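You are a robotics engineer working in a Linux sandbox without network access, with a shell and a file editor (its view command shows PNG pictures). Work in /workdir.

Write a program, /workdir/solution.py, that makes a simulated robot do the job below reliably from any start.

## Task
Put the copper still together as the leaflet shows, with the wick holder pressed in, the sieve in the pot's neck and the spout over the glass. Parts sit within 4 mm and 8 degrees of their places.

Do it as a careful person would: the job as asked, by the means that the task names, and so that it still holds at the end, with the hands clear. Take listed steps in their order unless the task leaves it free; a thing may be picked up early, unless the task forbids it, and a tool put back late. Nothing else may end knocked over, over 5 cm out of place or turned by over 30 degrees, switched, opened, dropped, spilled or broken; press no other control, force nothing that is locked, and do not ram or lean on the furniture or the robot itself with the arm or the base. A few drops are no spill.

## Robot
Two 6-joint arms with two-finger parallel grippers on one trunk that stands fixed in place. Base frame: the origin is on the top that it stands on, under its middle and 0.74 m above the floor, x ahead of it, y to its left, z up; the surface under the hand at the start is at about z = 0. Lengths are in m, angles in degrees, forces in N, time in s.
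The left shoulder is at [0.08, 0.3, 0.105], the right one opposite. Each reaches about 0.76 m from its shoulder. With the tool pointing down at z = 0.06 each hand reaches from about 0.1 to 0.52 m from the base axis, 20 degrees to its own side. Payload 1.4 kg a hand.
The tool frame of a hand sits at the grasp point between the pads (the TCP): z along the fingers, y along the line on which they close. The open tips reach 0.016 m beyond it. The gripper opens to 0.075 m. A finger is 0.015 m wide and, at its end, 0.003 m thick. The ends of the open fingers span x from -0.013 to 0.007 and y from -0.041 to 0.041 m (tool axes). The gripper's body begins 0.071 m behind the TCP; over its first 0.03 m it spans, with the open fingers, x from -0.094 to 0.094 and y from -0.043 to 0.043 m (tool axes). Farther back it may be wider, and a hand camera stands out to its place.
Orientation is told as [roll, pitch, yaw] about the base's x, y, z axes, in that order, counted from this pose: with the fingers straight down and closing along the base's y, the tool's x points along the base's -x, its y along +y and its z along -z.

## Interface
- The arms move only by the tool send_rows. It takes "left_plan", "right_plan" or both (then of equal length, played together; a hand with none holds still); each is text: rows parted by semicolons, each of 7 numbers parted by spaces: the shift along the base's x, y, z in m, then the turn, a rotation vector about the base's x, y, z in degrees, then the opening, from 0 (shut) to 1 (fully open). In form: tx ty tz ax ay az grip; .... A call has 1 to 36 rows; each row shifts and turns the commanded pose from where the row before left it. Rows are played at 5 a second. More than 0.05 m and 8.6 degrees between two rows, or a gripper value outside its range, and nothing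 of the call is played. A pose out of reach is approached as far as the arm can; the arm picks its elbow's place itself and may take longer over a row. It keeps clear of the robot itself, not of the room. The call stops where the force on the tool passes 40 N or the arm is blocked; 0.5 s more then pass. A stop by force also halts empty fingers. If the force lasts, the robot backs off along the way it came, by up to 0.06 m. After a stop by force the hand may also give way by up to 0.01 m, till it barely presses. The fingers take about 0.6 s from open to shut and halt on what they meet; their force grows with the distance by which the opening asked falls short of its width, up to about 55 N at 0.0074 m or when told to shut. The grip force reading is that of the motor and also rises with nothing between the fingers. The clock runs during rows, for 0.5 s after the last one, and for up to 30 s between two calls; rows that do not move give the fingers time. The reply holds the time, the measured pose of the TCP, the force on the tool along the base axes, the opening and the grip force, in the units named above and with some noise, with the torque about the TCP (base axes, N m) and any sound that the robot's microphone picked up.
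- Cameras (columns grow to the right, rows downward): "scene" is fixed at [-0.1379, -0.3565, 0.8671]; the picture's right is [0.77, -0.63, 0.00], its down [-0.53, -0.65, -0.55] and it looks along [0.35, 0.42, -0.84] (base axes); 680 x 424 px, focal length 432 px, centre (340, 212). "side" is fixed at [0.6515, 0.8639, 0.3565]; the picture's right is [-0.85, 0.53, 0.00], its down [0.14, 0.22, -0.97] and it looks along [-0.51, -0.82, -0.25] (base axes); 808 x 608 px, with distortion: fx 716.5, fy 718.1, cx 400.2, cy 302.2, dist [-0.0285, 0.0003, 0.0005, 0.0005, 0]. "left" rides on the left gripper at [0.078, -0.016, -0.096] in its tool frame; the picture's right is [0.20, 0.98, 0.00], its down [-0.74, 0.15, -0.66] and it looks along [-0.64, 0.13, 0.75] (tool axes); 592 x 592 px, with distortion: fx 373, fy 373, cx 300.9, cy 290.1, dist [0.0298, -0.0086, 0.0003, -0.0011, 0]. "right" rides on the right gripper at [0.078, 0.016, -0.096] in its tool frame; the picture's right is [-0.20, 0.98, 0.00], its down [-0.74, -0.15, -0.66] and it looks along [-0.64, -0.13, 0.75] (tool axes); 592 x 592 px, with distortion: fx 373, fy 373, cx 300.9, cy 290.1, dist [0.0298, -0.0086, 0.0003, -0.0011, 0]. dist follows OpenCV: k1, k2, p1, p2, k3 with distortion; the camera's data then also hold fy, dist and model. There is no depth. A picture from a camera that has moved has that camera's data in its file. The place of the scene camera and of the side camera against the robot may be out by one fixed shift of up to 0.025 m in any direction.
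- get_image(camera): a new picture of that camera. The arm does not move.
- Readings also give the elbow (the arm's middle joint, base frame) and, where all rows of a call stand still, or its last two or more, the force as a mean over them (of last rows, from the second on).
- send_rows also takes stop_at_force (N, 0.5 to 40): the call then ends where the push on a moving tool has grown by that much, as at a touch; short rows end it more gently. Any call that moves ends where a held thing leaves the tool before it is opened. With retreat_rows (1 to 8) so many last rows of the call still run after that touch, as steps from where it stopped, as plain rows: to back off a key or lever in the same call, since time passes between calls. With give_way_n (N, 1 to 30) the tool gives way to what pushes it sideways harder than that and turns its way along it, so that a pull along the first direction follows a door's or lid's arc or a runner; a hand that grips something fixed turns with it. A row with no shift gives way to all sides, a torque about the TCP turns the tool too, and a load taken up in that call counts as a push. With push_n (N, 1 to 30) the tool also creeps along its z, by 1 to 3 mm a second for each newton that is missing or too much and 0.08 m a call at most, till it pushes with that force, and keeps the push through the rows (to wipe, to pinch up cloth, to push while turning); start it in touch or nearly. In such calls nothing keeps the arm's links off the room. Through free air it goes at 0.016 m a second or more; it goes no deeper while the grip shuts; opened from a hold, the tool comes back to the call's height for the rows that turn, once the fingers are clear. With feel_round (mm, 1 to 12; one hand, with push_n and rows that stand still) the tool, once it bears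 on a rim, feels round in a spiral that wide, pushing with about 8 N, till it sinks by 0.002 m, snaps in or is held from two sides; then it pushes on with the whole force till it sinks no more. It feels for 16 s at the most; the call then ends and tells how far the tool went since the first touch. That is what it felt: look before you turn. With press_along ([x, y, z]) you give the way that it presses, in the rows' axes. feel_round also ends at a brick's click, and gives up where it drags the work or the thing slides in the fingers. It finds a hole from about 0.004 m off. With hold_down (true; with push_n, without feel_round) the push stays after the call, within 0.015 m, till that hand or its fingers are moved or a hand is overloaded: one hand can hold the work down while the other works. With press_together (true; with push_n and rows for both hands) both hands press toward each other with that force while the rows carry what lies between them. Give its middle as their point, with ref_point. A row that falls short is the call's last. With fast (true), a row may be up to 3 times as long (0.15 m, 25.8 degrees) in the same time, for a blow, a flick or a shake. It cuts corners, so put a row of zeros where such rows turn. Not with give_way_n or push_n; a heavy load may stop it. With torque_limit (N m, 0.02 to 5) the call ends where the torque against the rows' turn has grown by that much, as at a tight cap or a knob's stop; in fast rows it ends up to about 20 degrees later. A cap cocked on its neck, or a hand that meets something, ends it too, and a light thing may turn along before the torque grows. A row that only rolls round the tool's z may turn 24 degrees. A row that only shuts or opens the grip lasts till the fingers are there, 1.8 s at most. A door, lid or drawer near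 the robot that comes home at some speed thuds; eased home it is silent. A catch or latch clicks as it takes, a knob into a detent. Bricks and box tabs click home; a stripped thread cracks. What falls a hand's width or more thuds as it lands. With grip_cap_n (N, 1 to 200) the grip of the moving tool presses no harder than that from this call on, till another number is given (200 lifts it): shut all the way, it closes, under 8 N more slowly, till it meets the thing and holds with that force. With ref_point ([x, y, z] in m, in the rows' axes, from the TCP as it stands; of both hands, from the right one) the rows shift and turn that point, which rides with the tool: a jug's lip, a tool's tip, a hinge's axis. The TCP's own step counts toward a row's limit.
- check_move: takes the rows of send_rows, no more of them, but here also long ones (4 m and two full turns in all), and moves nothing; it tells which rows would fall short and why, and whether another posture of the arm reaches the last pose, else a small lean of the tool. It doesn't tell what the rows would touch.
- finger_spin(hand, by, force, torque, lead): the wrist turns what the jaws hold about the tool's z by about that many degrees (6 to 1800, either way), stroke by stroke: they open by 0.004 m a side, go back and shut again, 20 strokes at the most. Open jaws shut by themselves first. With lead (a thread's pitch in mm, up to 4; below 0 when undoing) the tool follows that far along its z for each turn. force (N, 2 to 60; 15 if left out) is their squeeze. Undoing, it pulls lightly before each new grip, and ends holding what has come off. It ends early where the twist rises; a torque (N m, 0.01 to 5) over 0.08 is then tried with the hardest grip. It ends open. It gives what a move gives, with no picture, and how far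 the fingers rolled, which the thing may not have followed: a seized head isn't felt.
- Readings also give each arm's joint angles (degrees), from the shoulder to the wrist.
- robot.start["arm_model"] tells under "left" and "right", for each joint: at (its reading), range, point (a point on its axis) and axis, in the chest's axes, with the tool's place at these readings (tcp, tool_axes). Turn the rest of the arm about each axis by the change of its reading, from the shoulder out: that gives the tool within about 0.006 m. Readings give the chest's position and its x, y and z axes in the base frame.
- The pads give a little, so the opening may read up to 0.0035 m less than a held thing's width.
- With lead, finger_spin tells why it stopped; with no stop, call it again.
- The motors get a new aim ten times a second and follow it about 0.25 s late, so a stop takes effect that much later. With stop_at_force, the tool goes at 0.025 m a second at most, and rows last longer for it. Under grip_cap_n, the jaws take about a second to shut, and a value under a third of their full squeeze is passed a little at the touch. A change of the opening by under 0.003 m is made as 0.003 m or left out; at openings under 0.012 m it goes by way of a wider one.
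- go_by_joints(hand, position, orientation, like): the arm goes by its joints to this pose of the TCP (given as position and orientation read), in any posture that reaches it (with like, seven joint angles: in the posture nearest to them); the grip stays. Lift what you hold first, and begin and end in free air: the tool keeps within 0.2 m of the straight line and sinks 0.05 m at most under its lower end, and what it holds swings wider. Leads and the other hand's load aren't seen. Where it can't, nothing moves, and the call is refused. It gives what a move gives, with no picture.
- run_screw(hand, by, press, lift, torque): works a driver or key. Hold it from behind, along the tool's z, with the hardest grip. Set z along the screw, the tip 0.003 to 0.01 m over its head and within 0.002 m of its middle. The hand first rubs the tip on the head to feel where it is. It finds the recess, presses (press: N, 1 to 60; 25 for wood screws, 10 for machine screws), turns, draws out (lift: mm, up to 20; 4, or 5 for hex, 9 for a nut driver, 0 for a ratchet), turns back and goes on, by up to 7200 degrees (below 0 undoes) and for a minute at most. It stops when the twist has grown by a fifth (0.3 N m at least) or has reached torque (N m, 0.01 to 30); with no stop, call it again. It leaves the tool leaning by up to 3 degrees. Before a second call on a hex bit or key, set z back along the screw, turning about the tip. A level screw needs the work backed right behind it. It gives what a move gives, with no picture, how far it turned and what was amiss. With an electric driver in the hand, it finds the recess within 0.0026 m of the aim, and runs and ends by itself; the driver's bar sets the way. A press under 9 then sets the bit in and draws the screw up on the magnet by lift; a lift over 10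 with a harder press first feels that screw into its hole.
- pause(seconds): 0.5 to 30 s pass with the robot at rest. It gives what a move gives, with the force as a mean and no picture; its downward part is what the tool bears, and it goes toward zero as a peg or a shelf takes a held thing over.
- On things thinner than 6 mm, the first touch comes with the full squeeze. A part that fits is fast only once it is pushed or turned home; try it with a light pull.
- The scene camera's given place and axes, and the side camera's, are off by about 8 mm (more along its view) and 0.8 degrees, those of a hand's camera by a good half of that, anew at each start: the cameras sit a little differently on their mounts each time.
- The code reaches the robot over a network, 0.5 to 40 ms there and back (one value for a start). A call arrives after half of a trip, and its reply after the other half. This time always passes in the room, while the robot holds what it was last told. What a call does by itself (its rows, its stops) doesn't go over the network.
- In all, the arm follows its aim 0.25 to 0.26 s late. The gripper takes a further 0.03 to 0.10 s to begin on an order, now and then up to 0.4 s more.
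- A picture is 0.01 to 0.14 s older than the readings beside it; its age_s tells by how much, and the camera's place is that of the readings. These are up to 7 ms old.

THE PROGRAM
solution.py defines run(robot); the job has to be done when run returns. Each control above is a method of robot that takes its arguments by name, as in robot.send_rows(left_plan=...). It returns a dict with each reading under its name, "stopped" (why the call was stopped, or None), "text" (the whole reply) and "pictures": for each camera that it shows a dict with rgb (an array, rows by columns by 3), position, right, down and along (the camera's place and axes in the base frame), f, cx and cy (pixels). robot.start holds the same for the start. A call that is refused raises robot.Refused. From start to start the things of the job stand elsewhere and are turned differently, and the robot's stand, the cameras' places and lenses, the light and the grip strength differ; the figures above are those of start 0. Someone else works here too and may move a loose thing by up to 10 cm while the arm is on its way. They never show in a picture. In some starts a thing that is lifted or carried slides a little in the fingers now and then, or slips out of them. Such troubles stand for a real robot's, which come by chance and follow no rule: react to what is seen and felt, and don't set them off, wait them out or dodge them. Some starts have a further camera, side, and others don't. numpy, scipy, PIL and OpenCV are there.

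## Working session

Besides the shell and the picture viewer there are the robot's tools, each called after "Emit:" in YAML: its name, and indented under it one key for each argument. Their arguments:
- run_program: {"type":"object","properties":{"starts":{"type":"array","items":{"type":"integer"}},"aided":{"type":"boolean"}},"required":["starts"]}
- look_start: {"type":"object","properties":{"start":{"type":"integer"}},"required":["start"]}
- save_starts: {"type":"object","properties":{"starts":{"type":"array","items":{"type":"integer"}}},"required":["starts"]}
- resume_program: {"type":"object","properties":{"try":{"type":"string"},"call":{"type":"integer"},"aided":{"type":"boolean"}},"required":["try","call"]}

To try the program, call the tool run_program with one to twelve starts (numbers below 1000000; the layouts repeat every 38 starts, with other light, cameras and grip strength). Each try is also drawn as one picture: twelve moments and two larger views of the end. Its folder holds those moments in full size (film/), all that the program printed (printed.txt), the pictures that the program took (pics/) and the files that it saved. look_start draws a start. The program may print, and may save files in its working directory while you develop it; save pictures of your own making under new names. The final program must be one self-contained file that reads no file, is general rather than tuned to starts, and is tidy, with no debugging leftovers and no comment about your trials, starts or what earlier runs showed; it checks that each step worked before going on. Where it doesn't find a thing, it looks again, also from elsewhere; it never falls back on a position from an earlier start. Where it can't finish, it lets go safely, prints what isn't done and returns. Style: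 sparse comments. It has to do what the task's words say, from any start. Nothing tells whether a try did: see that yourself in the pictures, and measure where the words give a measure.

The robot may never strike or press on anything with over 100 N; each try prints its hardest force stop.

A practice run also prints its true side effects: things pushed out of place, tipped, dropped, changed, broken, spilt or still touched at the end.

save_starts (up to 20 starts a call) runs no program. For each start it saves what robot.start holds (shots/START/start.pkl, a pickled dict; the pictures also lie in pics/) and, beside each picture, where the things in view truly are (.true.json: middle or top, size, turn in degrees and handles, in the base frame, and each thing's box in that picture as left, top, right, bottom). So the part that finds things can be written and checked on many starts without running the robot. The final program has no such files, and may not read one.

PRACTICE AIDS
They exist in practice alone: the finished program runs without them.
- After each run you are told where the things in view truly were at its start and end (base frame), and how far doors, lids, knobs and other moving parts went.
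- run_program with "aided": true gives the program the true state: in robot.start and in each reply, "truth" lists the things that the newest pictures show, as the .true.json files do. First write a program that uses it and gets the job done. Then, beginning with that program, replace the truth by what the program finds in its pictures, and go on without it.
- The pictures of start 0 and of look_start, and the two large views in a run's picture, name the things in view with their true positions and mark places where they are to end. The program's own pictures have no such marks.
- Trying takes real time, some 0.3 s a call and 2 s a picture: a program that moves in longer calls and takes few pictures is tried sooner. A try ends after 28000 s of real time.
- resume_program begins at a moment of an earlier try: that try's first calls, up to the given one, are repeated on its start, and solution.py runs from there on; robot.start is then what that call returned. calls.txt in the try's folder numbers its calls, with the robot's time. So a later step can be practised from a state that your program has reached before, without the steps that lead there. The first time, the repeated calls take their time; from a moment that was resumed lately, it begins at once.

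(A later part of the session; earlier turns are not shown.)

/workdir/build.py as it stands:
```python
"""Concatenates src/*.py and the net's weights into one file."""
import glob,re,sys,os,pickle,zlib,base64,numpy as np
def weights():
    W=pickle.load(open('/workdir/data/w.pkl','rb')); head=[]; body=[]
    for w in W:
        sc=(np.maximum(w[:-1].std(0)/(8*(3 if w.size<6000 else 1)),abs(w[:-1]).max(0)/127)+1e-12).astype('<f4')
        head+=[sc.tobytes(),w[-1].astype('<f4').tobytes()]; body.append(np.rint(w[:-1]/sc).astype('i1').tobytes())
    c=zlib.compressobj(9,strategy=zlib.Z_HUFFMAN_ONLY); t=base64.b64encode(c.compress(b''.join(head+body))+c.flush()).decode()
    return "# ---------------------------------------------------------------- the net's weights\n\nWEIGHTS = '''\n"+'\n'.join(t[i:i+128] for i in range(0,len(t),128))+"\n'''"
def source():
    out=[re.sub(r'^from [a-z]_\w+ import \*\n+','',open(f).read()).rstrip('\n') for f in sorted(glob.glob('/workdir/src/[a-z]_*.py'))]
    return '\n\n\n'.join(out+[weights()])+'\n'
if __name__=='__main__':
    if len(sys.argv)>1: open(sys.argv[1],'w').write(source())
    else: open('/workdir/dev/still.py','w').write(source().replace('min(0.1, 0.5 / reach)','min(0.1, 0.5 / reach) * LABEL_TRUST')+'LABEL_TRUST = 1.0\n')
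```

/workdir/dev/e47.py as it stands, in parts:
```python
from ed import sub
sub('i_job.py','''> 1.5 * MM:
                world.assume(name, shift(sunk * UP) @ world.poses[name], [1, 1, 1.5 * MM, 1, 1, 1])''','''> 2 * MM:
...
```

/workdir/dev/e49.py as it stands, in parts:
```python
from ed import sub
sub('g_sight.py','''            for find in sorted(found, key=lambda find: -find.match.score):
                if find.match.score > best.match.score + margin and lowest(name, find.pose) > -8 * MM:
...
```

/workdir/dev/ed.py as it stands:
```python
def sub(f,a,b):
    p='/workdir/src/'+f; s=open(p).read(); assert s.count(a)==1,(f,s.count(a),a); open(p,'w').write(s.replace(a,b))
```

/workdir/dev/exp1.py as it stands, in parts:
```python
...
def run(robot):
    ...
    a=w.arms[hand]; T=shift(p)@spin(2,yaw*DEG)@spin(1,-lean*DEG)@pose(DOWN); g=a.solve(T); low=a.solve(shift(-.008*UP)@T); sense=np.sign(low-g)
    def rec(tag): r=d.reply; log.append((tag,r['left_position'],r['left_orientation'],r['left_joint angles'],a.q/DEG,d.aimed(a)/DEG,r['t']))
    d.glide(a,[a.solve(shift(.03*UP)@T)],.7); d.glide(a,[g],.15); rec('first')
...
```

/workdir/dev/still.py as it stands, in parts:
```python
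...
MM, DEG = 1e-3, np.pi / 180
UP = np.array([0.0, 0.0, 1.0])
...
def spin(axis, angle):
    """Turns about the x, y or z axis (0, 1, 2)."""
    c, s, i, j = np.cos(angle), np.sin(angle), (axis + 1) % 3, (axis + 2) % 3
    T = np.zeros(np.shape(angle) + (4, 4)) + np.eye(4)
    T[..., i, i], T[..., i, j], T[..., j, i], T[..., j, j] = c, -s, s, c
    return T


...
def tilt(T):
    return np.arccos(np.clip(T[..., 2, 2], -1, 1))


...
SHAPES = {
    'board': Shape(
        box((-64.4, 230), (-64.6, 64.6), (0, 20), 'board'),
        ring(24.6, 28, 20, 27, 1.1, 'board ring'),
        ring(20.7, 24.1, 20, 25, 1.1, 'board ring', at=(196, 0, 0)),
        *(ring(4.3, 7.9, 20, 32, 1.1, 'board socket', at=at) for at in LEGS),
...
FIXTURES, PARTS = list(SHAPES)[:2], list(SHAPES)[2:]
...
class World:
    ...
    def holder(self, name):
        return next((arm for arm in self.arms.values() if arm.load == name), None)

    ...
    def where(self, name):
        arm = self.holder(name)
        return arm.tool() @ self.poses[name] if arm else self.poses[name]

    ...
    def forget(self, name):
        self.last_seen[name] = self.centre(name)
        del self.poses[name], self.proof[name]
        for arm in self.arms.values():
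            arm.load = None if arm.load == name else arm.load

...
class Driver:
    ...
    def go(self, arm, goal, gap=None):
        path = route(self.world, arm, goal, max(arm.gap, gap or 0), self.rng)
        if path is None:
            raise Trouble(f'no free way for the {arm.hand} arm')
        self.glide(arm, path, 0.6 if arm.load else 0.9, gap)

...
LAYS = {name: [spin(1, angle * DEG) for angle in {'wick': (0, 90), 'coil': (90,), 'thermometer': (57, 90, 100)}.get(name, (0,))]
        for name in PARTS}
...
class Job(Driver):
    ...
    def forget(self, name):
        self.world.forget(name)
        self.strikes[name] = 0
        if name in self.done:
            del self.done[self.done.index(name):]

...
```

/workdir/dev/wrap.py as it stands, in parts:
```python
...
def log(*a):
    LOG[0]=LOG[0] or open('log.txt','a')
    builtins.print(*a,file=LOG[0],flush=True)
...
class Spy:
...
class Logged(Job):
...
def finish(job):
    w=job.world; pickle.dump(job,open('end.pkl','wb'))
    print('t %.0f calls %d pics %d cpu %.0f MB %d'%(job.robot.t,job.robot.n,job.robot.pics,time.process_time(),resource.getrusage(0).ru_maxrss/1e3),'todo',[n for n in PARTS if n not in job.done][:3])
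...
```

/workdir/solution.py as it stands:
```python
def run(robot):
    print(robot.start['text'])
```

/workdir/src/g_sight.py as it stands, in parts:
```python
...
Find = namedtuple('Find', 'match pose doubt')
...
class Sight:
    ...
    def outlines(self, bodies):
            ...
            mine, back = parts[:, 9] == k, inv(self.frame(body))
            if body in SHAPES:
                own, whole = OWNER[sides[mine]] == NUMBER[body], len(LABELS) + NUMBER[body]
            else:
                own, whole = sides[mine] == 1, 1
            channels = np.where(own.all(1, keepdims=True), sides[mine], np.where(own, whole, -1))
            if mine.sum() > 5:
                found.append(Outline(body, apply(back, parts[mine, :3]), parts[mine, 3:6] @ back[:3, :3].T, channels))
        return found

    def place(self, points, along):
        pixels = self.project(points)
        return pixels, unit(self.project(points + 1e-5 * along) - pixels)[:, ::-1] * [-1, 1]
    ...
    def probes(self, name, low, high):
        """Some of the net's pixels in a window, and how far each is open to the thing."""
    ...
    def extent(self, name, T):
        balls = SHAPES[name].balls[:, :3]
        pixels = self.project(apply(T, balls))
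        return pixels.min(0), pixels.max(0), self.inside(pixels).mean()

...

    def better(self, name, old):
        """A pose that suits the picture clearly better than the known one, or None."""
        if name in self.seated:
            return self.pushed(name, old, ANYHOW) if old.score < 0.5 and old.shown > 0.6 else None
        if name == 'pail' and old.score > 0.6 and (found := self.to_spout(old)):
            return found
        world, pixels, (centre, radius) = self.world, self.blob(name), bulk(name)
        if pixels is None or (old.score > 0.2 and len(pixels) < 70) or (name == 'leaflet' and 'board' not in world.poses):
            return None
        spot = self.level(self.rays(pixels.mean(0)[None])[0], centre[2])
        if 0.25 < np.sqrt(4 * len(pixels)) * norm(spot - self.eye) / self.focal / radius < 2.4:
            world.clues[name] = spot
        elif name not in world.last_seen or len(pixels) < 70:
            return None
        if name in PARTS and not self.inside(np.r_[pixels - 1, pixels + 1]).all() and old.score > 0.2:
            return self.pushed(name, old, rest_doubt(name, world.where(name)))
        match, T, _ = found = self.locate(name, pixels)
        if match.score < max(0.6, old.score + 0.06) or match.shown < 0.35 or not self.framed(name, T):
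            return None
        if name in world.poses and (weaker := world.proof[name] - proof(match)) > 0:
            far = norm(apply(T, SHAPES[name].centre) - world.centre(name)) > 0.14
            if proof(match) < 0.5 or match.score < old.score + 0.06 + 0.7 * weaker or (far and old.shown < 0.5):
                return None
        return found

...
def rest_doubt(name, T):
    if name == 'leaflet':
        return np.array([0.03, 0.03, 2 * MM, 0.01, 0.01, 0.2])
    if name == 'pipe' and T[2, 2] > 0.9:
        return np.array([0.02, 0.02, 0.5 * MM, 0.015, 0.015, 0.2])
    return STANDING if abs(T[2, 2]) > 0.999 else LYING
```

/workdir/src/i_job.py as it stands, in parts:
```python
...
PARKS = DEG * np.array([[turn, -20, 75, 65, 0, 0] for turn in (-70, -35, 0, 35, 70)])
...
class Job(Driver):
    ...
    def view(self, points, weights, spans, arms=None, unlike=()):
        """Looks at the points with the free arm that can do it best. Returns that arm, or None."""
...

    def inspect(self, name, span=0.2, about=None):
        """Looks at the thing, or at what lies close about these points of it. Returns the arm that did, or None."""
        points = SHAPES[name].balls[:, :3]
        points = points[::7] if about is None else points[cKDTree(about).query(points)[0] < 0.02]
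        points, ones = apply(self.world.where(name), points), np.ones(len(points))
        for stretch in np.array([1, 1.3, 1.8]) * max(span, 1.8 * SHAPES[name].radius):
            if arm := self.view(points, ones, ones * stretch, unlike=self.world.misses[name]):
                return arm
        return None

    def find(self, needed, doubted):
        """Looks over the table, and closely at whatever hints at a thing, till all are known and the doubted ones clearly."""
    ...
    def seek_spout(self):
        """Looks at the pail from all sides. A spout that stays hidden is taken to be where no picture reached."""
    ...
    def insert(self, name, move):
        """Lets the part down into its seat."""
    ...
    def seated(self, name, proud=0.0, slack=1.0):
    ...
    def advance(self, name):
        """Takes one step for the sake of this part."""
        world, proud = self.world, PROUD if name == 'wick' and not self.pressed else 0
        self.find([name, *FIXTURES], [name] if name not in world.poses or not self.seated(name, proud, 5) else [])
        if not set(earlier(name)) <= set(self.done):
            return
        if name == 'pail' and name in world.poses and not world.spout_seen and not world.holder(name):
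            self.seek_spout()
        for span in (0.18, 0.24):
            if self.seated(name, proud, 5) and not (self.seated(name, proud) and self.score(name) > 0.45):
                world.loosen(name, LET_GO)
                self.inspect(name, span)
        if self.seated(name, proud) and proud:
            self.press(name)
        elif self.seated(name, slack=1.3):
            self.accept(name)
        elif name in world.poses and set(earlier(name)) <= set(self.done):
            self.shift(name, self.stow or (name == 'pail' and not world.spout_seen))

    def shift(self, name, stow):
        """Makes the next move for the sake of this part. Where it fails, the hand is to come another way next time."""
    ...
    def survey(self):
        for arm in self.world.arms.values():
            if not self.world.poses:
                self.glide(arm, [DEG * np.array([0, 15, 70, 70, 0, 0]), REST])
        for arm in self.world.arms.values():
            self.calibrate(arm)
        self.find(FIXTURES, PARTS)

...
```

```bash
cd /workdir/dev; cat > e50.py <<'E'
from ed import sub
sub('g_sight.py','''    def better(self, name, old):''','''    def end_for_end(self, old):
        """The glass with its mouth at the other end, if that suits the picture clearly better, or None."""
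        T = self.world.where('glass') @ shift(SHAPES['glass'].high * UP) @ spin(0, np.pi)
        match = self.match('glass', T, self.probes('glass', *self.extent('glass', T)[:2]))[0]
        return Find(match, T, rest_doubt('glass', T)) if match.score > max(old.score + 0.1, 0.65) else None

    def better(self, name, old):''')
sub('g_sight.py','''            return found
        world, pixels, (centre, radius)''','''            return found
        if name == 'glass' and old.area > 800 and old.shown > 0.6 and (found := self.end_for_end(old)):
            return found
        world, pixels, (centre, radius)''')
sub('i_job.py','''    def inspect(self, name, span=0.2, about=None):''','''    def inspect(self, name, span=0.2, about=None, end_on=False):''')
sub('i_job.py','''        for stretch in np.array([1, 1.3, 1.8]) * max(span, 1.8 * SHAPES[name].radius):
            if arm := self.view(points, ones, ones * stretch, unlike=self.world.misses[name]):''','''        unlike = self.world.where(name)[:3, :2].T if end_on else self.world.misses[name]
        for stretch in np.array([1, 1.3, 1.8]) * max(span, 1.8 * SHAPES[name].radius):
            if arm := self.view(points, ones, ones * stretch, unlike=unlike):''')
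sub('i_job.py','''        if name == 'pail' and name in world.poses and not world.spout_seen and not world.holder(name):
            self.seek_spout()
''','''        if name in world.poses and not world.holder(name):
            if name == 'pail' and not world.spout_seen:
                self.seek_spout()
            if name == 'glass' and name in world.last_seen:  # from the side, its ends look alike
                self.inspect(name, end_on=True)
''')
E
python3 e50.py; cd ..; python3 build.py; python3 -c "
import sys; sys.path.insert(0,'dev')
from still import *
print(SHAPES['glass'].high,SHAPES['glass'].low, PARTS)"; grep -n "PARTS" src/[a-g]_*.py | head -20
cat > dev/tip.py <<'E'
"""Practice only: the glass first, after it has been laid on its side and forgotten."""
from wrap import *
import wrap
def run(robot):
    spy=Spy(robot); job=Logged(spy); w=job.world; rng=np.random.default_rng(int(abs(robot.start['left_position'][0])*1e5))
    try:
        job.survey(); job.find(['glass'],['glass']); job.focus='glass'
        keep=LAYS['glass']; LAYS['glass']=[spin(1,90*DEG)]
        for _ in range(8):
            if tilt(w.where('glass'))>1 and not w.holder('glass'): break
            try: job.shift('glass',True)
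            except Trouble as t: log('!!',t)
        LAYS['glass']=keep
        job.go(w.arms['left'],PARKS[2]); job.go(w.arms['right'],PARKS[2])
        log('TIPPED',tilt(w.where('glass'))/DEG)
        if rng.random()<.7:
            w.poses['glass']=w.where('glass')@shift(.04*UP)@spin(0,np.pi); log('FLIPPED belief')
        else: w.forget('glass')
        PARTS.remove('glass'); PARTS.insert(0,'glass')
        for _ in range(20):
            if job.done: break
            try: job.advance('glass')
            except Trouble as t: log('!!',t)
        job.inspect('glass'); print('glass tilt',spy.known['glass']['tilt'],job.done)
    except Exception: log(traceback.format_exc()); print(traceback.format_exc()[-400:])
    finish(job)
E
printf "import sys; sys.path.insert(0,'/workdir/dev')\nfrom tip import run\n" > solution.py
```

```text
[0.01995345 0.0201     0.04      ] [-0.01995345 -0.0201      0.        ] ['burner', 'wick', 'trivet', 'pot', 'sieve', 'column', 'dome', 'glass', 'pail', 'coil', 'pipe', 'thermometer']
src/c_models.py:91:FIXTURES, PARTS = list(SHAPES)[:2], list(SHAPES)[2:]
src/g_sight.py:108:        for name in PARTS:
src/g_sight.py:389:        if name in self.world.last_seen and name in PARTS:
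src/g_sight.py:492:        if name in PARTS and not self.inside(np.r_[pixels - 1, pixels + 1]).all() and old.score > 0.2:
```

Emit:
run_program:
  starts: [300,301,302,303,304,305]
  aided: true

```text
start 300: the program ran to its end; ended at 308 s after 165 calls; force stops 0; side effects: none; picture: runs/057_start300/film.png
truly, at the start (base frame, m): spirit burner middle [0.217, 0.044, 0.015], turned 64.0 degrees; iron trivet middle [0.151, 0.16, 0.034], turned -20.0 degrees; copper pot middle [0.377, 0.315, 0.045], turned 99.0 degrees; herb sieve middle [0.195, -0.231, 0.019], turned -36.0 degrees; copper column middle [0.444, 0.031, 0.029], turned 113.0 degrees; copper onion dome middle [0.359, 0.067, 0.037], turned 173.0 degrees; small glass middle [0.451, -0.183, 0.02], turned -54.0 degrees; copper cooling pail middle [0.578, -0.448, 0.045], turned -129.0 degrees; copper coil middle [0.439, -0.56, 0.024], turned -2.0 degrees; swan neck pipe middle [0.47, -0.435, 0.077], turned -90.0 degrees; round thermometer middle [0.074, -0.457, 0.016], turned -100.0 degrees; wick holder middle [0.441, -0.249, 0.011], turned -92.0 degrees; leaflet middle [0.622, -0.067, 0.133], turned -91.0 degrees
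truly, at the end (base frame, m): spirit burner middle [0.217, 0.044, 0.015], turned 64.0 degrees; iron trivet middle [0.151, 0.16, 0.034], turned -20.0 degrees; copper pot middle [0.377, 0.315, 0.045], turned 99.0 degrees; herb sieve middle [0.195, -0.231, 0.019], turned -36.0 degrees; copper column middle [0.444, 0.031, 0.029], turned 113.0 degrees; copper onion dome middle [0.359, 0.067, 0.037], turned 173.0 degrees; small glass middle [0.33, -0.27, 0.04], turned -36.0 degrees; copper cooling pail middle [0.578, -0.448, 0.045], turned -129.0 degrees; copper coil middle [0.439, -0.56, 0.024], turned -2.0 degrees; swan neck pipe middle [0.47, -0.435, 0.077], turned -90.0 degrees; round thermometer middle [0.074, -0.457, 0.016], turned -100.0 degrees; wick holder middle [0.441, -0.249, 0.011], turned -92.0 degrees; leaflet middle [0.622, -0.067, 0.133], turned -91.0 degrees
glass tilt 0 ['glass']
t 308 calls 165 pics 53 cpu 39 MB 195 todo ['burner', 'wick', 'trivet']

start 301: the program ran to its end; ended at 215 s after 123 calls; force stops 0; side effects: still glass is still touched; picture: runs/057_start301/film.png
truly, at the start (base frame, m): spirit burner middle [0.177, 0.02, 0.015], turned 35.0 degrees; iron trivet middle [0.145, 0.143, 0.034], turned 151.0 degrees; copper pot middle [0.453, 0.057, 0.045], turned 118.0 degrees; herb sieve middle [0.22, -0.204, 0.019], turned -118.0 degrees; copper column middle [0.306, -0.016, 0.029], turned -144.0 degrees; copper onion dome middle [0.133, -0.116, 0.037], turned -66.0 degrees; small glass middle [0.46, -0.251, 0.02], turned -121.0 degrees; copper cooling pail middle [0.349, -0.559, 0.045], turned -58.0 degrees; copper coil middle [0.219, -0.488, 0.024], turned -176.0 degrees; swan neck pipe middle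 [0.47, -0.535, 0.077], turned -90.0 degrees; round thermometer middle [0.367, -0.446, 0.016], turned 27.0 degrees; wick holder middle [0.503, -0.335, 0.011], turned -176.0 degrees; leaflet middle [0.649, -0.25, 0.133], turned -90.0 degrees
truly, at the end (base frame, m): spirit burner middle [0.177, 0.02, 0.015], turned 35.0 degrees; iron trivet middle [0.145, 0.143, 0.034], turned 151.0 degrees; copper pot middle [0.453, 0.057, 0.045], turned 118.0 degrees; herb sieve middle [0.22, -0.204, 0.019], turned -118.0 degrees; copper column middle [0.306, -0.016, 0.029], turned -144.0 degrees; copper onion dome middle [0.133, -0.116, 0.037], turned -66.0 degrees; small glass middle [0.343, 0.3, 0.374], turned 21.0 degrees; copper cooling pail middle [0.349, -0.559, 0.045], turned -58.0 degrees; copper coil middle [0.219, -0.488, 0.024], turned -176.0 degrees; swan neck pipe middle [0.47, -0.535, 0.077], turned -90.0 degrees; round thermometer middle [0.367, -0.446, 0.016], turned 27.0 degrees; wick holder middle [0.503, -0.335, 0.011], turned -176.0 degrees; leaflet middle [0.649, -0.25, 0.133], turned -90.0 degrees
glass tilt 11 []
t 215 calls 123 pics 40 cpu 78 MB 191 todo ['glass', 'burner', 'wick']

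start 302: the program ran to its end; ended at 68 s after 37 calls; force stops 0; side effects: none; picture: runs/057_start302/film.png
truly, at the start (base frame, m): spirit burner middle [0.401, 0.105, 0.015], turned 5.0 degrees; iron trivet middle [0.194, 0.314, 0.034], turned -166.0 degrees; copper pot middle [0.405, 0.393, 0.045], turned -162.0 degrees; herb sieve middle [0.057, 0.149, 0.019], turned 177.0 degrees; copper column middle [0.399, -0.068, 0.029], turned 174.0 degrees; copper onion dome middle [0.143, 0.451, 0.037], turned -50.0 degrees; small glass middle [0.104, 0.018, 0.02], turned 121.0 degrees; copper cooling pail middle [0.151, -0.115, 0.045], turned -94.0 degrees; copper coil middle [0.315, -0.322, 0.024], turned 106.0 degrees; swan neck pipe middle [0.42, -0.285, 0.077], turned -90.0 degrees; round thermometer middle [0.27, -0.385, 0.016], turned 37.0 degrees; wick holder middle [0.516, -0.25, 0.011], turned -22.0 degrees; leaflet middle [0.565, 0.021, 0.133], turned -93.0 degrees
truly, at the end (base frame, m): spirit burner middle [0.401, 0.105, 0.015], turned 5.0 degrees; iron trivet middle [0.194, 0.314, 0.034], turned -166.0 degrees; copper pot middle [0.405, 0.393, 0.045], turned -162.0 degrees; herb sieve middle [0.057, 0.149, 0.019], turned 177.0 degrees; copper column middle [0.399, -0.068, 0.029], turned 174.0 degrees; copper onion dome middle [0.143, 0.451, 0.037], turned -50.0 degrees; small glass middle [0.066, 0.045, 0.02], turned 66.0 degrees; copper cooling pail middle [0.151, -0.115, 0.045], turned -94.0 degrees; copper coil middle [0.315, -0.322, 0.024], turned 106.0 degrees; swan neck pipe middle [0.42, -0.284, 0.077], turned -90.0 degrees; round thermometer middle [0.27, -0.385, 0.016], turned 37.0 degrees; wick holder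 middle [0.516, -0.25, 0.011], turned -22.0 degrees; leaflet middle [0.565, 0.021, 0.133], turned -93.0 degrees
Traceback (most recent call last):
  File "/workdir/dev/tip.py", line 10, in run
    if tilt(w.where('glass'))>1 and not w.holder('glass'): break
            ~~~~~~~^^^^^^^^^
  File "/workdir/dev/still.py", line 577, in where
    raise Moved(f'the {name} has gone')
still.Moved: the glass has gone

t 68 calls 37 pics 14 cpu 12 MB 190 todo ['burner', 'wick', 'trivet']

start 303: the program ran to its end; ended at 245 s after 134 calls; force stops 0; side effects: none; picture: runs/057_start303/film.png
truly, at the start (base frame, m): spirit burner middle [0.466, 0.035, 0.015], turned -49.0 degrees; iron trivet middle [0.145, 0.154, 0.034], turned -11.0 degrees; copper pot middle [0.432, 0.221, 0.045], turned -109.0 degrees; herb sieve middle [0.482, -0.171, 0.019], turned -82.0 degrees; copper column middle [0.15, -0.013, 0.029], turned -121.0 degrees; copper onion dome middle [0.264, 0.317, 0.037], turned -75.0 degrees; small glass middle [0.329, -0.257, 0.02], turned -167.0 degrees; copper cooling pail middle [0.373, -0.453, 0.045], turned -30.0 degrees; copper coil middle [0.226, -0.343, 0.026], turned -172.0 degrees; swan neck pipe middle [0.47, -0.335, 0.077], turned -90.0 degrees; round thermometer middle [0.213, -0.465, 0.016], turned -53.0 degrees; wick holder middle [0.423, -0.262, 0.011], turned 107.0 degrees; leaflet middle [0.649, -0.05, 0.133], turned -90.0 degrees
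truly, at the end (base frame, m): spirit burner middle [0.466, 0.035, 0.015], turned -49.0 degrees; iron trivet middle [0.145, 0.154, 0.034], turned -11.0 degrees; copper pot middle [0.489, 0.246, 0.045], turned -107.0 degrees; herb sieve middle [0.482, -0.171, 0.019], turned -82.0 degrees; copper column middle [0.15, -0.013, 0.029], turned -121.0 degrees; copper onion dome middle [0.264, 0.317, 0.037], turned -75.0 degrees; small glass middle [0.331, -0.171, 0.04], turned -121.0 degrees; copper cooling pail middle [0.373, -0.453, 0.045], turned -30.0 degrees; copper coil middle [0.226, -0.343, 0.026], turned -172.0 degrees; swan neck pipe middle [0.47, -0.335, 0.077], turned -90.0 degrees; round thermometer middle [0.213, -0.465, 0.016], turned -53.0 degrees; wick holder middle [0.423, -0.262, 0.011], turned 107.0 degrees; leaflet middle [0.649, -0.05, 0.133], turned -90.0 degrees
glass tilt 0 ['glass']
t 245 calls 134 pics 43 cpu 33 MB 195 todo ['burner', 'wick', 'trivet']

start 304: the program ran to its end; ended at 239 s after 135 calls; force stops 0; side effects: none; picture: runs/057_start304/film.png
truly, at the start (base frame, m): spirit burner middle [0.197, 0.389, 0.015], turned 69.0 degrees; iron trivet middle [0.295, 0.432, 0.034], turned -178.0 degrees; copper pot middle [0.442, 0.19, 0.045], turned -54.0 degrees; herb sieve middle [0.469, 0.328, 0.019], turned -72.0 degrees; copper column middle [0.301, 0.331, 0.029], turned -139.0 degrees; copper onion dome middle [0.185, 0.478, 0.037], turned -72.0 degrees; small glass middle [0.142, -0.232, 0.02], turned -20.0 degrees; copper cooling pail middle [0.366, -0.214, 0.045], turned -148.0 degrees; copper coil middle [0.176, 0.186, 0.024], turned 177.0 degrees; swan neck pipe middle [0.47, -0.135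, 0.077], turned -90.0 degrees; round thermometer middle [0.447, -0.002, 0.016], turned -55.0 degrees; wick holder middle [0.388, -0.062, 0.011], turned -98.0 degrees; leaflet middle [0.634, 0.145, 0.133], turned -91.0 degrees
truly, at the end (base frame, m): spirit burner middle [0.197, 0.389, 0.015], turned 69.0 degrees; iron trivet middle [0.295, 0.432, 0.034], turned -178.0 degrees; copper pot middle [0.442, 0.19, 0.045], turned -54.0 degrees; herb sieve middle [0.469, 0.328, 0.019], turned -72.0 degrees; copper column middle [0.301, 0.331, 0.029], turned -139.0 degrees; copper onion dome middle [0.185, 0.478, 0.037], turned -72.0 degrees; small glass middle [0.33, 0.03, 0.04], turned -109.0 degrees; copper cooling pail middle [0.366, -0.214, 0.045], turned -148.0 degrees; copper coil middle [0.176, 0.186, 0.024], turned 177.0 degrees; swan neck pipe middle [0.47, -0.135, 0.077], turned -90.0 degrees; round thermometer middle [0.447, -0.002, 0.016], turned -55.0 degrees; wick holder middle [0.388, -0.062, 0.011], turned -98.0 degrees; leaflet middle [0.634, 0.145, 0.133], turned -91.0 degrees
glass tilt 0 ['glass']
t 239 calls 135 pics 41 cpu 30 MB 190 todo ['burner', 'wick', 'trivet']

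start 305: the program ran to its end; ended at 347 s after 191 calls; force stops 0; side effects: none; picture: runs/057_start305/film.png
truly, at the start (base frame, m): spirit burner middle [0.286, 0.485, 0.015], turned 22.0 degrees; iron trivet middle [0.512, 0.549, 0.034], turned 121.0 degrees; copper pot middle [0.512, 0.359, 0.045], turned -76.0 degrees; herb sieve middle [0.477, 0.07, 0.019], turned -160.0 degrees; copper column middle [0.427, 0.242, 0.029], turned -14.0 degrees; copper onion dome middle [0.075, 0.16, 0.037], turned -127.0 degrees; small glass middle [0.389, -0.361, 0.02], turned 20.0 degrees; copper cooling pail middle [0.211, -0.063, 0.045], turned 47.0 degrees; copper coil middle [0.229, -0.283, 0.025], turned -87.0 degrees; swan neck pipe middle [0.47, -0.235, 0.077], turned -90.0 degrees; round thermometer middle [0.319, -0.18, 0.016], turned -151.0 degrees; wick holder middle [0.492, -0.086, 0.011], turned 11.0 degrees; leaflet middle [0.634, 0.045, 0.133], turned -91.0 degrees
truly, at the end (base frame, m): spirit burner middle [0.286, 0.485, 0.015], turned 22.0 degrees; iron trivet middle [0.512, 0.549, 0.034], turned 121.0 degrees; copper pot middle [0.512, 0.359, 0.045], turned -76.0 degrees; herb sieve middle [0.477, 0.07, 0.019], turned -160.0 degrees; copper column middle [0.427, 0.242, 0.029], turned -14.0 degrees; copper onion dome middle [0.075, 0.16, 0.037], turned -127.0 degrees; small glass middle [0.33, -0.07, 0.04], turned -109.0 degrees; copper cooling pail middle [0.211, -0.063, 0.045], turned 47.0 degrees; copper coil middle [0.229, -0.283, 0.025], turned -87.0 degrees; swan neck pipe middle [0.47, -0.235, 0.077], turned -90.0 degrees; round thermometer middle [0.319, -0.18, 0.016], turned -151.0 degrees; wick holder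 middle [0.492, -0.086, 0.011], turned 11.0 degrees; leaflet middle [0.634, 0.045, 0.133], turned -91.0 degrees
glass tilt 0 ['glass']
t 347 calls 191 pics 66 cpu 48 MB 195 todo ['burner', 'wick', 'trivet']
```

```bash
cd /workdir; cp keep/v1.py solution.py; for s in 300 303 304 305; do echo == $s; sed -n '/TIPPED/,$p' runs/057_start$s/log.txt | grep -v '^ADV' | sed 's/| .*glas/| glas/; s/boar:[^ ]* //' | cut -c1-110 | head -22; done; echo; tail -32 runs/057_start301/log.txt | cut -c1-130
```

```text
== 300
TIPPED 90.6158073325798
FLIPPED belief
  inspect glass
  pic 34 c109 l 0.7s glas:0.78/6147 wick:0.45/279 | glas[-1.3 -5.   0.5]/89.5(90.0)
  plan glass right w 40 gap 54 d 6 seat lean 46 45 0.1s
  pick glass 
  pic 35 c112 r 0.3s colu:0.36/205 glas:0.79/4959 | glas[-2.  -5.7 -0.2]/89.9(90.0)
!! the glass lies elsewhere
  inspect glass
  pic 36 c114 r 0.5s glas:0.85/4309 | glas[-1.9 -6.4  0. ]/89.9(90.0)
  plan glass left w 40 gap 54 d 6 lay lean 37 52 0.5s
  pick glass 
  pic 37 c117 l 0.4s glas:0.81/6944 | glas[-1.8 -5.9 -0.3]/89.9(90.0)
  pic 38 c119 l 0.3s glas:0.83/11289 | glas[-1.7 -5.9 -0.2]/89.6(90.0)
  pic 39 c122 l 0.3s glas:0.88/16931 | glas[-1.6 -6.  -0.2]/89.5(90.0)
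  pic 40 c127 l 0.3s glas:0.88/19122 | glas[-1.  -6.5 -0.4]/89.5(89.0)
  plan glass left w 40 gap 54 d 0 lay lean None 52 0.4s
  lay glass 
  pic 41 c131 l 0.3s glas:0.88/18369 pail:0.20/308 wick:0.05/127 siev:0.48/518 | glas[-3.3 -7.4 -0.7]/0.4(1.0)
  release left 
  pic 42 c136 l 0.4s glas:0.86/12862 wick:0.31/124 pipe:0.30/413 | glas[-3.8 -6.6  0.4]/0.5(0.0)
  inspect glass
== 303
TIPPED 89.89433736561615
FLIPPED belief
  inspect glass
  pic 27 c84 l 0.5s glas:0.82/7007 | glas[-5.4 -1.5 -0.7]/89.1(90.0)
  plan glass left w 40 gap 54 d 6 lay lean 52 38 0.4s
  pick glass 
  pic 28 c86 l 0.4s glas:0.78/4886 | glas[-6.1 -2.3  0.7]/89.5(90.0)
  pic 29 c88 l 0.3s glas:0.80/8071 | glas[-5.7 -2.1  0.4]/89.6(90.0)
  pic 30 c91 l 0.3s glas:0.78/12052 | glas[-5.4 -1.8  0.2]/89.8(90.0)
  pic 31 c97 l 0.3s glas:0.67/13126 | glas[-4.8 -1.9 -0. ]/90.3(90.0)
  plan glass left w 40 gap 54 d 0 lay lean None 38 0.3s
  lay glass 
  pic 32 c100 l 0.3s glas:0.89/13090 | glas[-5.5 -3.  -0.1]/0.7(1.0)
  release left 
   REACH left hand out of reach, approached as far as the arm can: row 1 (row 1: the arm would meet the robot'
!! the left arm was stopped: out of reach
  inspect glass
   REACH left hand out of reach, approached as far as the arm can: row 1 (row 1: the arm would meet the robot'
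!! the left arm was stopped: out of reach
  pic 33 c107 r 0.6s burn:0.05/312 triv:0.42/1990 glas:0.85/3952 | glas[-5.4 -2.2 -0.1]/0.7(0.0)
  plan glass right w 40 gap 54 d 0 seat lean 29 30 0.2s
  pick glass 
== 304
TIPPED 1.4035706185231003
FLIPPED belief
  inspect glass
  pic 31 c103 r 0.5s glas:0.92/6819 | glas[-0.4 -0.8  0.1]/1.7(0.0)
  plan glass right w 40 gap 54 d 0 seat lean 45 45 0.2s
  pick glass 
  pic 32 c105 r 0.6s coil:0.45/1078 glas:0.89/5924 | glas[-0.5 -0.6  0.1]/1.7(0.0)
  pic 33 c107 r 0.4s glas:0.89/10193 | glas[-0.4 -0.6  0.1]/1.7(0.0)
  pic 34 c111 r 0.5s triv:0.10/202 coil:0.34/167 glas:0.84/14483 | glas[-0.3 -0.6  0.1]/1.7(0.0)
  pic 35 c118 r 0.4s triv:0.30/482 burn:0.22/210 coil:0.41/313 glas:0.85/15905 | glas[0.4 0.3 0. ]/0.7(1.0)
  plan glass right w 40 gap 54 d 0 seat lean None 44 0.1s
  insert glass 
  pic 36 c120 r 0.7s triv:0.42/578 colu:0.46/1001 glas:0.88/15985 | glas[ 1.1 -0.5 -0.3]/0.7(2.0)
  pic 37 c122 r 0.6s triv:0.38/505 glas:0.88/15265 | glas[ 0.8  0.  -0.5]/0.3(1.0)
  pic 38 c126 r 0.7s triv:0.43/706 glas:0.85/14414 | glas[ 1.2 -1.   0.7]/0.6(1.0)
  release right  
  pic 39 c131 r 0.5s glas:0.89/9420 | glas[ 1.5 -0.9  0.4]/0.4(0.0)
  inspect glass
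  pic 40 c133 r 0.5s glas:0.89/7224 | glas[ 1.2 -0.8  0.2]/0.4(0.0)
  inspect glass
  pic 41 c135 r 0.4s glas:0.90/10143 | glas[ 0.9 -1.3 -0.1]/0.1(0.0)
== 305
TIPPED 90.38070137384703
FLIPPED belief
  inspect glass
  pic 16 c46 r 1.0s glas:0.74/6140 wick:0.49/355 | glas[-6.4 -0.5 -0.5]/89.9(90.0)
  plan glass right w 40 gap 54 d 6 lay lean 23 54 1.5s
  pick glass 
  pic 17 c48 r 0.7s glas:0.83/4941 | glas[-6.4 -0.4 -0.7]/90.1(90.0)
  pic 18 c50 r 0.4s glas:0.83/8301 | glas[-6.4 -0.4 -0.8]/90.2(90.0)
  pic 19 c53 r 0.5s glas:0.79/12889 | glas[-6.4 -0.4 -0.7]/90.0(90.0)
  pic 20 c57 r 0.4s glas:0.80/14073 | glas[-7.  -0.4 -0.3]/90.0(90.0)
  plan glass left w 40 gap 54 d 0 lay lean 92 29 1.3s
  pick glass 
  pic 21 c60 r 0.8s glas:0.72/13935 | glas[-6.7 -0.2  0. ]/95.1(85.0)
  pic 22 c62 l 0.8s glas:0.18/5150 | glas[-7.6 -1.  -0.3]/95.1(85.0)
  pic 23 c64 l 0.4s ther:0.30/551 glas:0.52/9361 | glas[-7.4 -1.  -0.3]/95.0(85.0)
!! the glass does not look as expected
  pic 24 c66 l 0.7s glas:0.07/428 | glas[-7.4 -0.8 -0.1]/95.0(85.0)
  pic 25 c68 l 0.8s glas:0.01/1139 | glas[-7.2 -0.7 -0.1]/95.0(85.0)
  pic 26 c70 l 0.6s ther:0.47/284 glas:0.26/1577 | glas[-7.3 -0.5 -0.1]/95.0(85.0)
  pic 27 c72 l 0.5s glas:0.00/0 | glas[-7.3 -1.5 -0. ]/95.0(85.0)
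  pic 28 c74 l 0.4s glas:0.45/2323 wick:0.02/290 | glas[-8.4 -2.   0.3]/95.7(85.0)
  pic 29 c76 l 0.8s glas:0.00/0 | glas[-8.3 -1.9  0.3]/95.8(85.0)

!! no way to bring the glass to its place
ADVANCE glass call 123 t 215 cpu 45
!! no way to bring the glass to its place
ADVANCE glass call 123 t 215 cpu 47
!! no way to bring the glass to its place
ADVANCE glass call 123 t 215 cpu 49
!! no way to bring the glass to its place
ADVANCE glass call 123 t 215 cpu 51
!! no way to bring the glass to its place
ADVANCE glass call 123 t 215 cpu 54
!! no way to bring the glass to its place
ADVANCE glass call 123 t 215 cpu 56
!! no way to bring the glass to its place
ADVANCE glass call 123 t 215 cpu 58
!! no way to bring the glass to its place
ADVANCE glass call 123 t 215 cpu 60
!! no way to bring the glass to its place
ADVANCE glass call 123 t 215 cpu 62
!! no way to bring the glass to its place
ADVANCE glass call 123 t 215 cpu 65
!! no way to bring the glass to its place
ADVANCE glass call 123 t 215 cpu 67
!! no way to bring the glass to its place
ADVANCE glass call 123 t 215 cpu 69
!! no way to bring the glass to its place
ADVANCE glass call 123 t 215 cpu 71
!! no way to bring the glass to its place
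ADVANCE glass call 123 t 215 cpu 73
!! no way to bring the glass to its place
ADVANCE glass call 123 t 215 cpu 75
!! no way to bring the glass to its place
  inspect glass
```

```bash
cd /workdir; grep -v '^ADV' runs/057_start301/log.txt | sed 's/| .*glas/| glas/; s/boar:[^ ]* //' | cut -c1-120 | uniq -c | sed -n '12,80p'; echo; sed -n '/pic 29/,$p' runs/057_start305/log.txt | grep -v '^ADV' | sed 's/| .*glas/| glas/; s/boar:[^ ]* //' | cut -c1-100 | head -48
```

```text
      1   pic 12 c26 r 0.4s  | 
      1   pic 13 c28 l 0.2s  | 
      1   pic 14 c30 l 0.4s  | 
      1   pic 15 c32 r 1.0s wick:0.62/672 pipe:0.64/708 | pipe[ -5.7 -10.2   0.1]/0.3(0.0) wick[ -2.9 -10.9  -0.2]/89.4(90.0)
      1   pic 16 c34 r 0.5s  | 
      1   plan glass right w 40 gap 54 d 6 lay lean 53 38 1.3s
      1   pick glass 
      1   pic 17 c37 r 1.1s glas:0.87/8934 burn:0.14/354 triv:0.28/811 | glas[ -0.3 -10.9   0. ]/0.0(0.0)
      1   pic 18 c41 r 0.5s glas:0.83/12091 triv:0.25/877 | glas[ -0.1 -10.8   0. ]/0.0(0.0)
      1   pic 19 c49 r 0.8s pot:0.44/655 glas:0.85/13258 triv:0.32/1020 wick:0.32/3092 | glas[  0.8 -10.5   0.2]/0.3(1.0)
      1   plan glass right w 40 gap 54 d 0 lay lean None 53 1.1s
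      1   lay glass 
      1   pic 20 c51 r 0.3s glas:0.84/13248 | glas[ 2.7 -6.3  0.1]/0.4(1.0)
      1   release right 
      1   pic 21 c56 r 0.7s glas:0.82/9078 | glas[ 2.9 -5.7  0.6]/0.4(0.0)
      1   plan glass left w 40 gap 54 d 6 lay lean 52 38 1.3s
      1   pick glass 
      1   pic 22 c59 l 0.4s siev:0.31/511 glas:0.82/6271 wick:0.32/247 | glas[ 2.9 -5.6  0.5]/0.4(0.0)
      1   pic 23 c61 l 0.6s siev:0.02/230 glas:0.84/10810 coil:0.33/478 | glas[ 2.9 -5.6  0.5]/0.3(0.0)
      1   pic 24 c66 l 0.8s glas:0.80/15973 pail:0.20/177 | glas[ 2.9 -5.6  0.5]/0.3(0.0)
      1   pic 25 c71 l 0.5s glas:0.84/17111 pipe:0.18/274 | glas[ 3.7 -6.2  0.3]/0.5(0.0)
      1   plan glass left w 40 gap 54 d 0 lay lean None 52 1.0s
      1   lay glass 
      1   pic 26 c73 l 0.4s siev:0.32/412 glas:0.75/17274 wick:0.32/211 | glas[ 4.9 -5.6  0.4]/0.7(1.0)
      1   release left 
      1   pic 27 c78 l 0.7s siev:0.22/296 glas:0.83/11430 wick:0.26/187 | glas[ 5.3 -5.2  0.6]/0.5(0.0)
      1   plan glass left w 40 gap 54 d 6 lay lean 53 38 1.4s
      1   pick glass 
      1   pic 28 c80 l 0.4s siev:0.23/434 glas:0.90/6699 | glas[ 5.2 -5.3  0.5]/0.3(0.0)
      1   FORGET sieve
      1   pic 29 c82 l 0.5s siev:0.11/478 glas:0.82/11057 wick:0.05/159 | glas[ 5.2 -5.3  0.5]/0.4(0.0)
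      1   pic 30 c85 l 0.6s glas:0.85/16521 burn:0.48/1192 | glas[ 5.2 -5.3  0.5]/0.4(0.0)
      1   FORGET coil
      1   pic 31 c89 l 0.7s glas:0.84/16416 coil:0.13/732 dome:0.00/113 | glas[ 4.5 -4.4 -0. ]/0.4(1.0)
      1   plan glass left w 40 gap 54 d 0 lay lean None 52 1.0s
      1   lay glass 
      1   pic 32 c92 l 0.2s glas:0.90/17008 | glas[ 4.1 -7.   0.3]/1.1(2.0)
      1   release left 
      1   pic 33 c97 l 0.2s glas:0.87/11369 | glas[ 4.  -6.6  0.9]/1.4(0.0)
      1   plan glass left w 40 gap 54 d 6 lay lean 52 38 0.8s
      1   pick glass 
      1   pic 34 c99 l 0.3s leaf:0.48/11686 glas:0.87/6701 | glas[ 4.7 -5.8  0.2]/1.1(0.0)
      1   pic 35 c101 l 0.4s leaf:0.43/3352 glas:0.86/10839 burn:0.00/126 dome:0.42/463 | glas[ 4.9 -5.6  0.4]/1.0(0.0)
      1   pic 36 c104 l 0.5s leaf:0.17/1421 glas:0.84/15819 | glas[ 5.  -5.5  0.4]/0.8(0.0)
      1   pic 37 c113 l 0.4s leaf:0.03/1867 glas:0.85/16693 | glas[ 5.9 -6.1 -0.4]/0.4(1.0)
      1   plan glass left w 40 gap 54 d 0 lay lean None 51 0.8s
      1   lay glass 
      1   pic 38 c116 l 0.2s glas:0.83/17995 | glas[ 1.5 -5.9 -0.3]/2.6(1.0)
      1 !! the glass has slid in the fingers
      1 TIPPED 9.27742528031971
      1 FLIPPED belief
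      1   pic 39 c121 r 0.9s | glas[ 172.3  300.6 -452.5]/72.5(11.0)
      1   pic 40 c123 r 0.4s triv:0.38/499 | glas[ 172.3  300.5 -452.2]/72.5(11.0)
     20 !! no way to bring the glass to its place
      1   inspect glass

  pic 29 c76 l 0.8s glas:0.00/0 | glas[-8.3 -1.9  0.3]/95.8(85.0)
  pic 30 c78 l 0.4s | glas[-8.1 -1.8  0.3]/95.8(85.0)
  plan glass left w 40 gap 54 d 3 lay lean 100 51 1.3s
  pick glass 
  pic 31 c82 r 0.7s glas:0.75/13753 | glas[-7.7 -1.3 -1. ]/88.7(92.0)
  pic 32 c84 l 0.3s glas:0.46/4488 | glas[-7.4 -1.9 -0.9]/89.1(91.0)
  pic 33 c86 l 0.2s glas:0.60/8208 | glas[-7.5 -1.8 -0.7]/89.3(91.0)
  pic 34 c89 l 0.3s glas:0.56/9998 | glas[-7.3 -2.  -0.4]/89.3(91.0)
  pic 35 c95 l 0.2s glas:0.51/18568 | glas[-6.3 -1.7 -0.1]/88.9(91.0)
  pic 36 c96 l 0.3s glas:0.53/18202 | glas[-7.1 -0.7  0.2]/86.9(91.0)
  plan glass left w 40 gap 54 d 0 seat lean None 16 0.0s
  insert glass 
  pic 37 c99 l 0.6s glas:0.58/10688 | glas[-7.1  0.1 -0.3]/0.2(177.0)
  pic 38 c101 l 0.5s pail:0.40/3559 ther:0.23/458 glas:0.42/3436 | glas[-7.2  0.5 -0.6]/0.2(177.0)
  pic 39 c102 l 0.6s pail:0.39/3314 ther:0.38/500 glas:0.49/3167 | glas[-7.4  0.3 -0.9]/1.2(177.0)
  pic 40 c108 l 0.6s pail:0.28/1424 ther:0.19/197 glas:0.35/3138 | glas[-7.1 -1.1 -1.5]/0.0(177.0)
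  pic 41 c109 l 0.4s pail:0.28/1403 ther:0.16/201 glas:0.35/3256 | glas[-7.  -1.  -1.5]/1.1(177.0)
!! cannot tell how the glass lies in the hand
  plan glass left w 40 gap 54 d 0 lay lean None 16 0.4s
  lay glass 
  pic 42 c114 l 0.4s glas:0.80/18961 | glas[-7.4  1.5 -0.2]/1.8(177.0)
  release left 
  pic 43 c119 l 0.3s glas:0.93/12090 | 
  inspect glass
  pic 44 c121 l 0.5s glas:0.71/6116 | 
  plan glass left w 40 gap 54 d 3 lay lean 38 60 1.2s
  pick glass 
  pic 45 c123 l 0.5s glas:0.92/6867 | 
  pic 46 c125 l 0.7s triv:0.47/1472 glas:0.81/11590 | 
  pic 47 c128 l 0.5s glas:0.86/16781 | 
  pic 48 c132 l 0.4s leaf:0.20/143 triv:0.27/800 glas:0.88/17862 | glas[-6.7  0.3 -0. ]/179.4(179.0)
  plan glass right w 40 gap 54 d 6 lay lean 83 61 1.1s
  pick glass 
  pic 49 c135 l 0.5s colu:0.44/480 glas:0.81/17447 coil:0.48/816 wick:0.49/439 | glas[-6.8  0.7 -1.1
  pic 50 c137 r 0.6s glas:0.01/4159 | glas[-7.6  1.  -0.8]/82.0(83.0)
  pic 51 c139 r 0.6s glas:0.07/6966 | glas[-7.5  1.1 -0.7]/82.0(83.0)
!! the glass does not look as expected
  pic 52 c141 r 0.4s triv:0.40/250 glas:0.16/2290 wick:0.14/393 | glas[-7.2  1.2 -0.2]/82.0(83.0)
  pic 53 c143 r 0.4s glas:0.02/1863 | glas[-7.2  1.2 -0.2]/82.0(83.0)
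  pic 54 c145 r 0.7s triv:0.42/843 glas:0.00/1762 | glas[-7.9  0.4  0.1]/82.0(82.0)
  pic 55 c147 r 0.7s glas:0.30/2503 | glas[-7.8  0.5  0.1]/82.0(82.0)
  plan glass right w 40 gap 54 d 0 lay lean 88 60 1.3s
  pick glass 
  pic 56 c151 l 0.6s colu:0.43/1179 glas:0.80/16327 wick:0.47/404 | glas[-7.3  0.5 -1. ]/84.1(84.0)
  pic 57 c153 r 0.3s triv:0.41/286 glas:0.61/4078 | glas[-7.2  0.5 -0.8]/84.1(84.0)
  pic 58 c155 r 0.3s triv:0.40/835 glas:0.53/6130 | glas[-7.3  0.7 -0.8]/84.0(84.0)
  pic 59 c158 r 0.3s triv:0.34/1013 colu:0.39/291 glas:0.65/7773 | glas[-7.4 -0.4 -0.9]/84.1(84.0)
  pic 60 c167 r 0.3s colu:0.15/160 glas:0.78/14525 | glas[-7.3 -0.5 -0.6]/84.2(84.0)
```

```bash
cd /workdir/dev; cat > e51.py <<'E'
from ed import sub
sub('i_job.py',"""        self.find([name, *FIXTURES], [name] if name not in world.poses or not self.seated(name, proud, 5) else [])""",
"""        self.find([name, *FIXTURES], [] if world.holder(name) or self.seated(name, proud, 5) else [name])""")
E
python3 e51.py; cd ..; python3 build.py
cat > dev/tip.py <<'E'
"""Practice only: the glass is seated upside down and then believed upright."""
from wrap import *
import wrap
def run(robot):
    spy=Spy(robot); job=Logged(spy); w=job.world; FL=shift(.04*UP)@spin(0,np.pi)
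    def till():
        for _ in range(25):
            if job.done: return True
            try: job.advance('glass')
            except Trouble as t: log('!!',t)
    try:
        job.survey(); PARTS.remove('glass'); PARTS.insert(0,'glass')
        keep=still.seat; still.seat=lambda w,n: keep(w,n)@FL if n=='glass' else keep(w,n)
        ok=till(); still.seat=keep; job.inspect('glass'); print('first',ok,spy.known['glass']['tilt'])
        if ok:
            job.done=[]; w.poses['glass']=w.poses['glass']@FL; log('TIPPED')
            till(); job.inspect('glass'); print('glass tilt',spy.known['glass']['tilt'],job.done)
    except Exception: log(traceback.format_exc()); print(traceback.format_exc()[-400:])
    finish(job)
E
printf "import sys; sys.path.insert(0,'/workdir/dev')\nfrom tip import run\n" > solution.py
```

```text
(no output)
```

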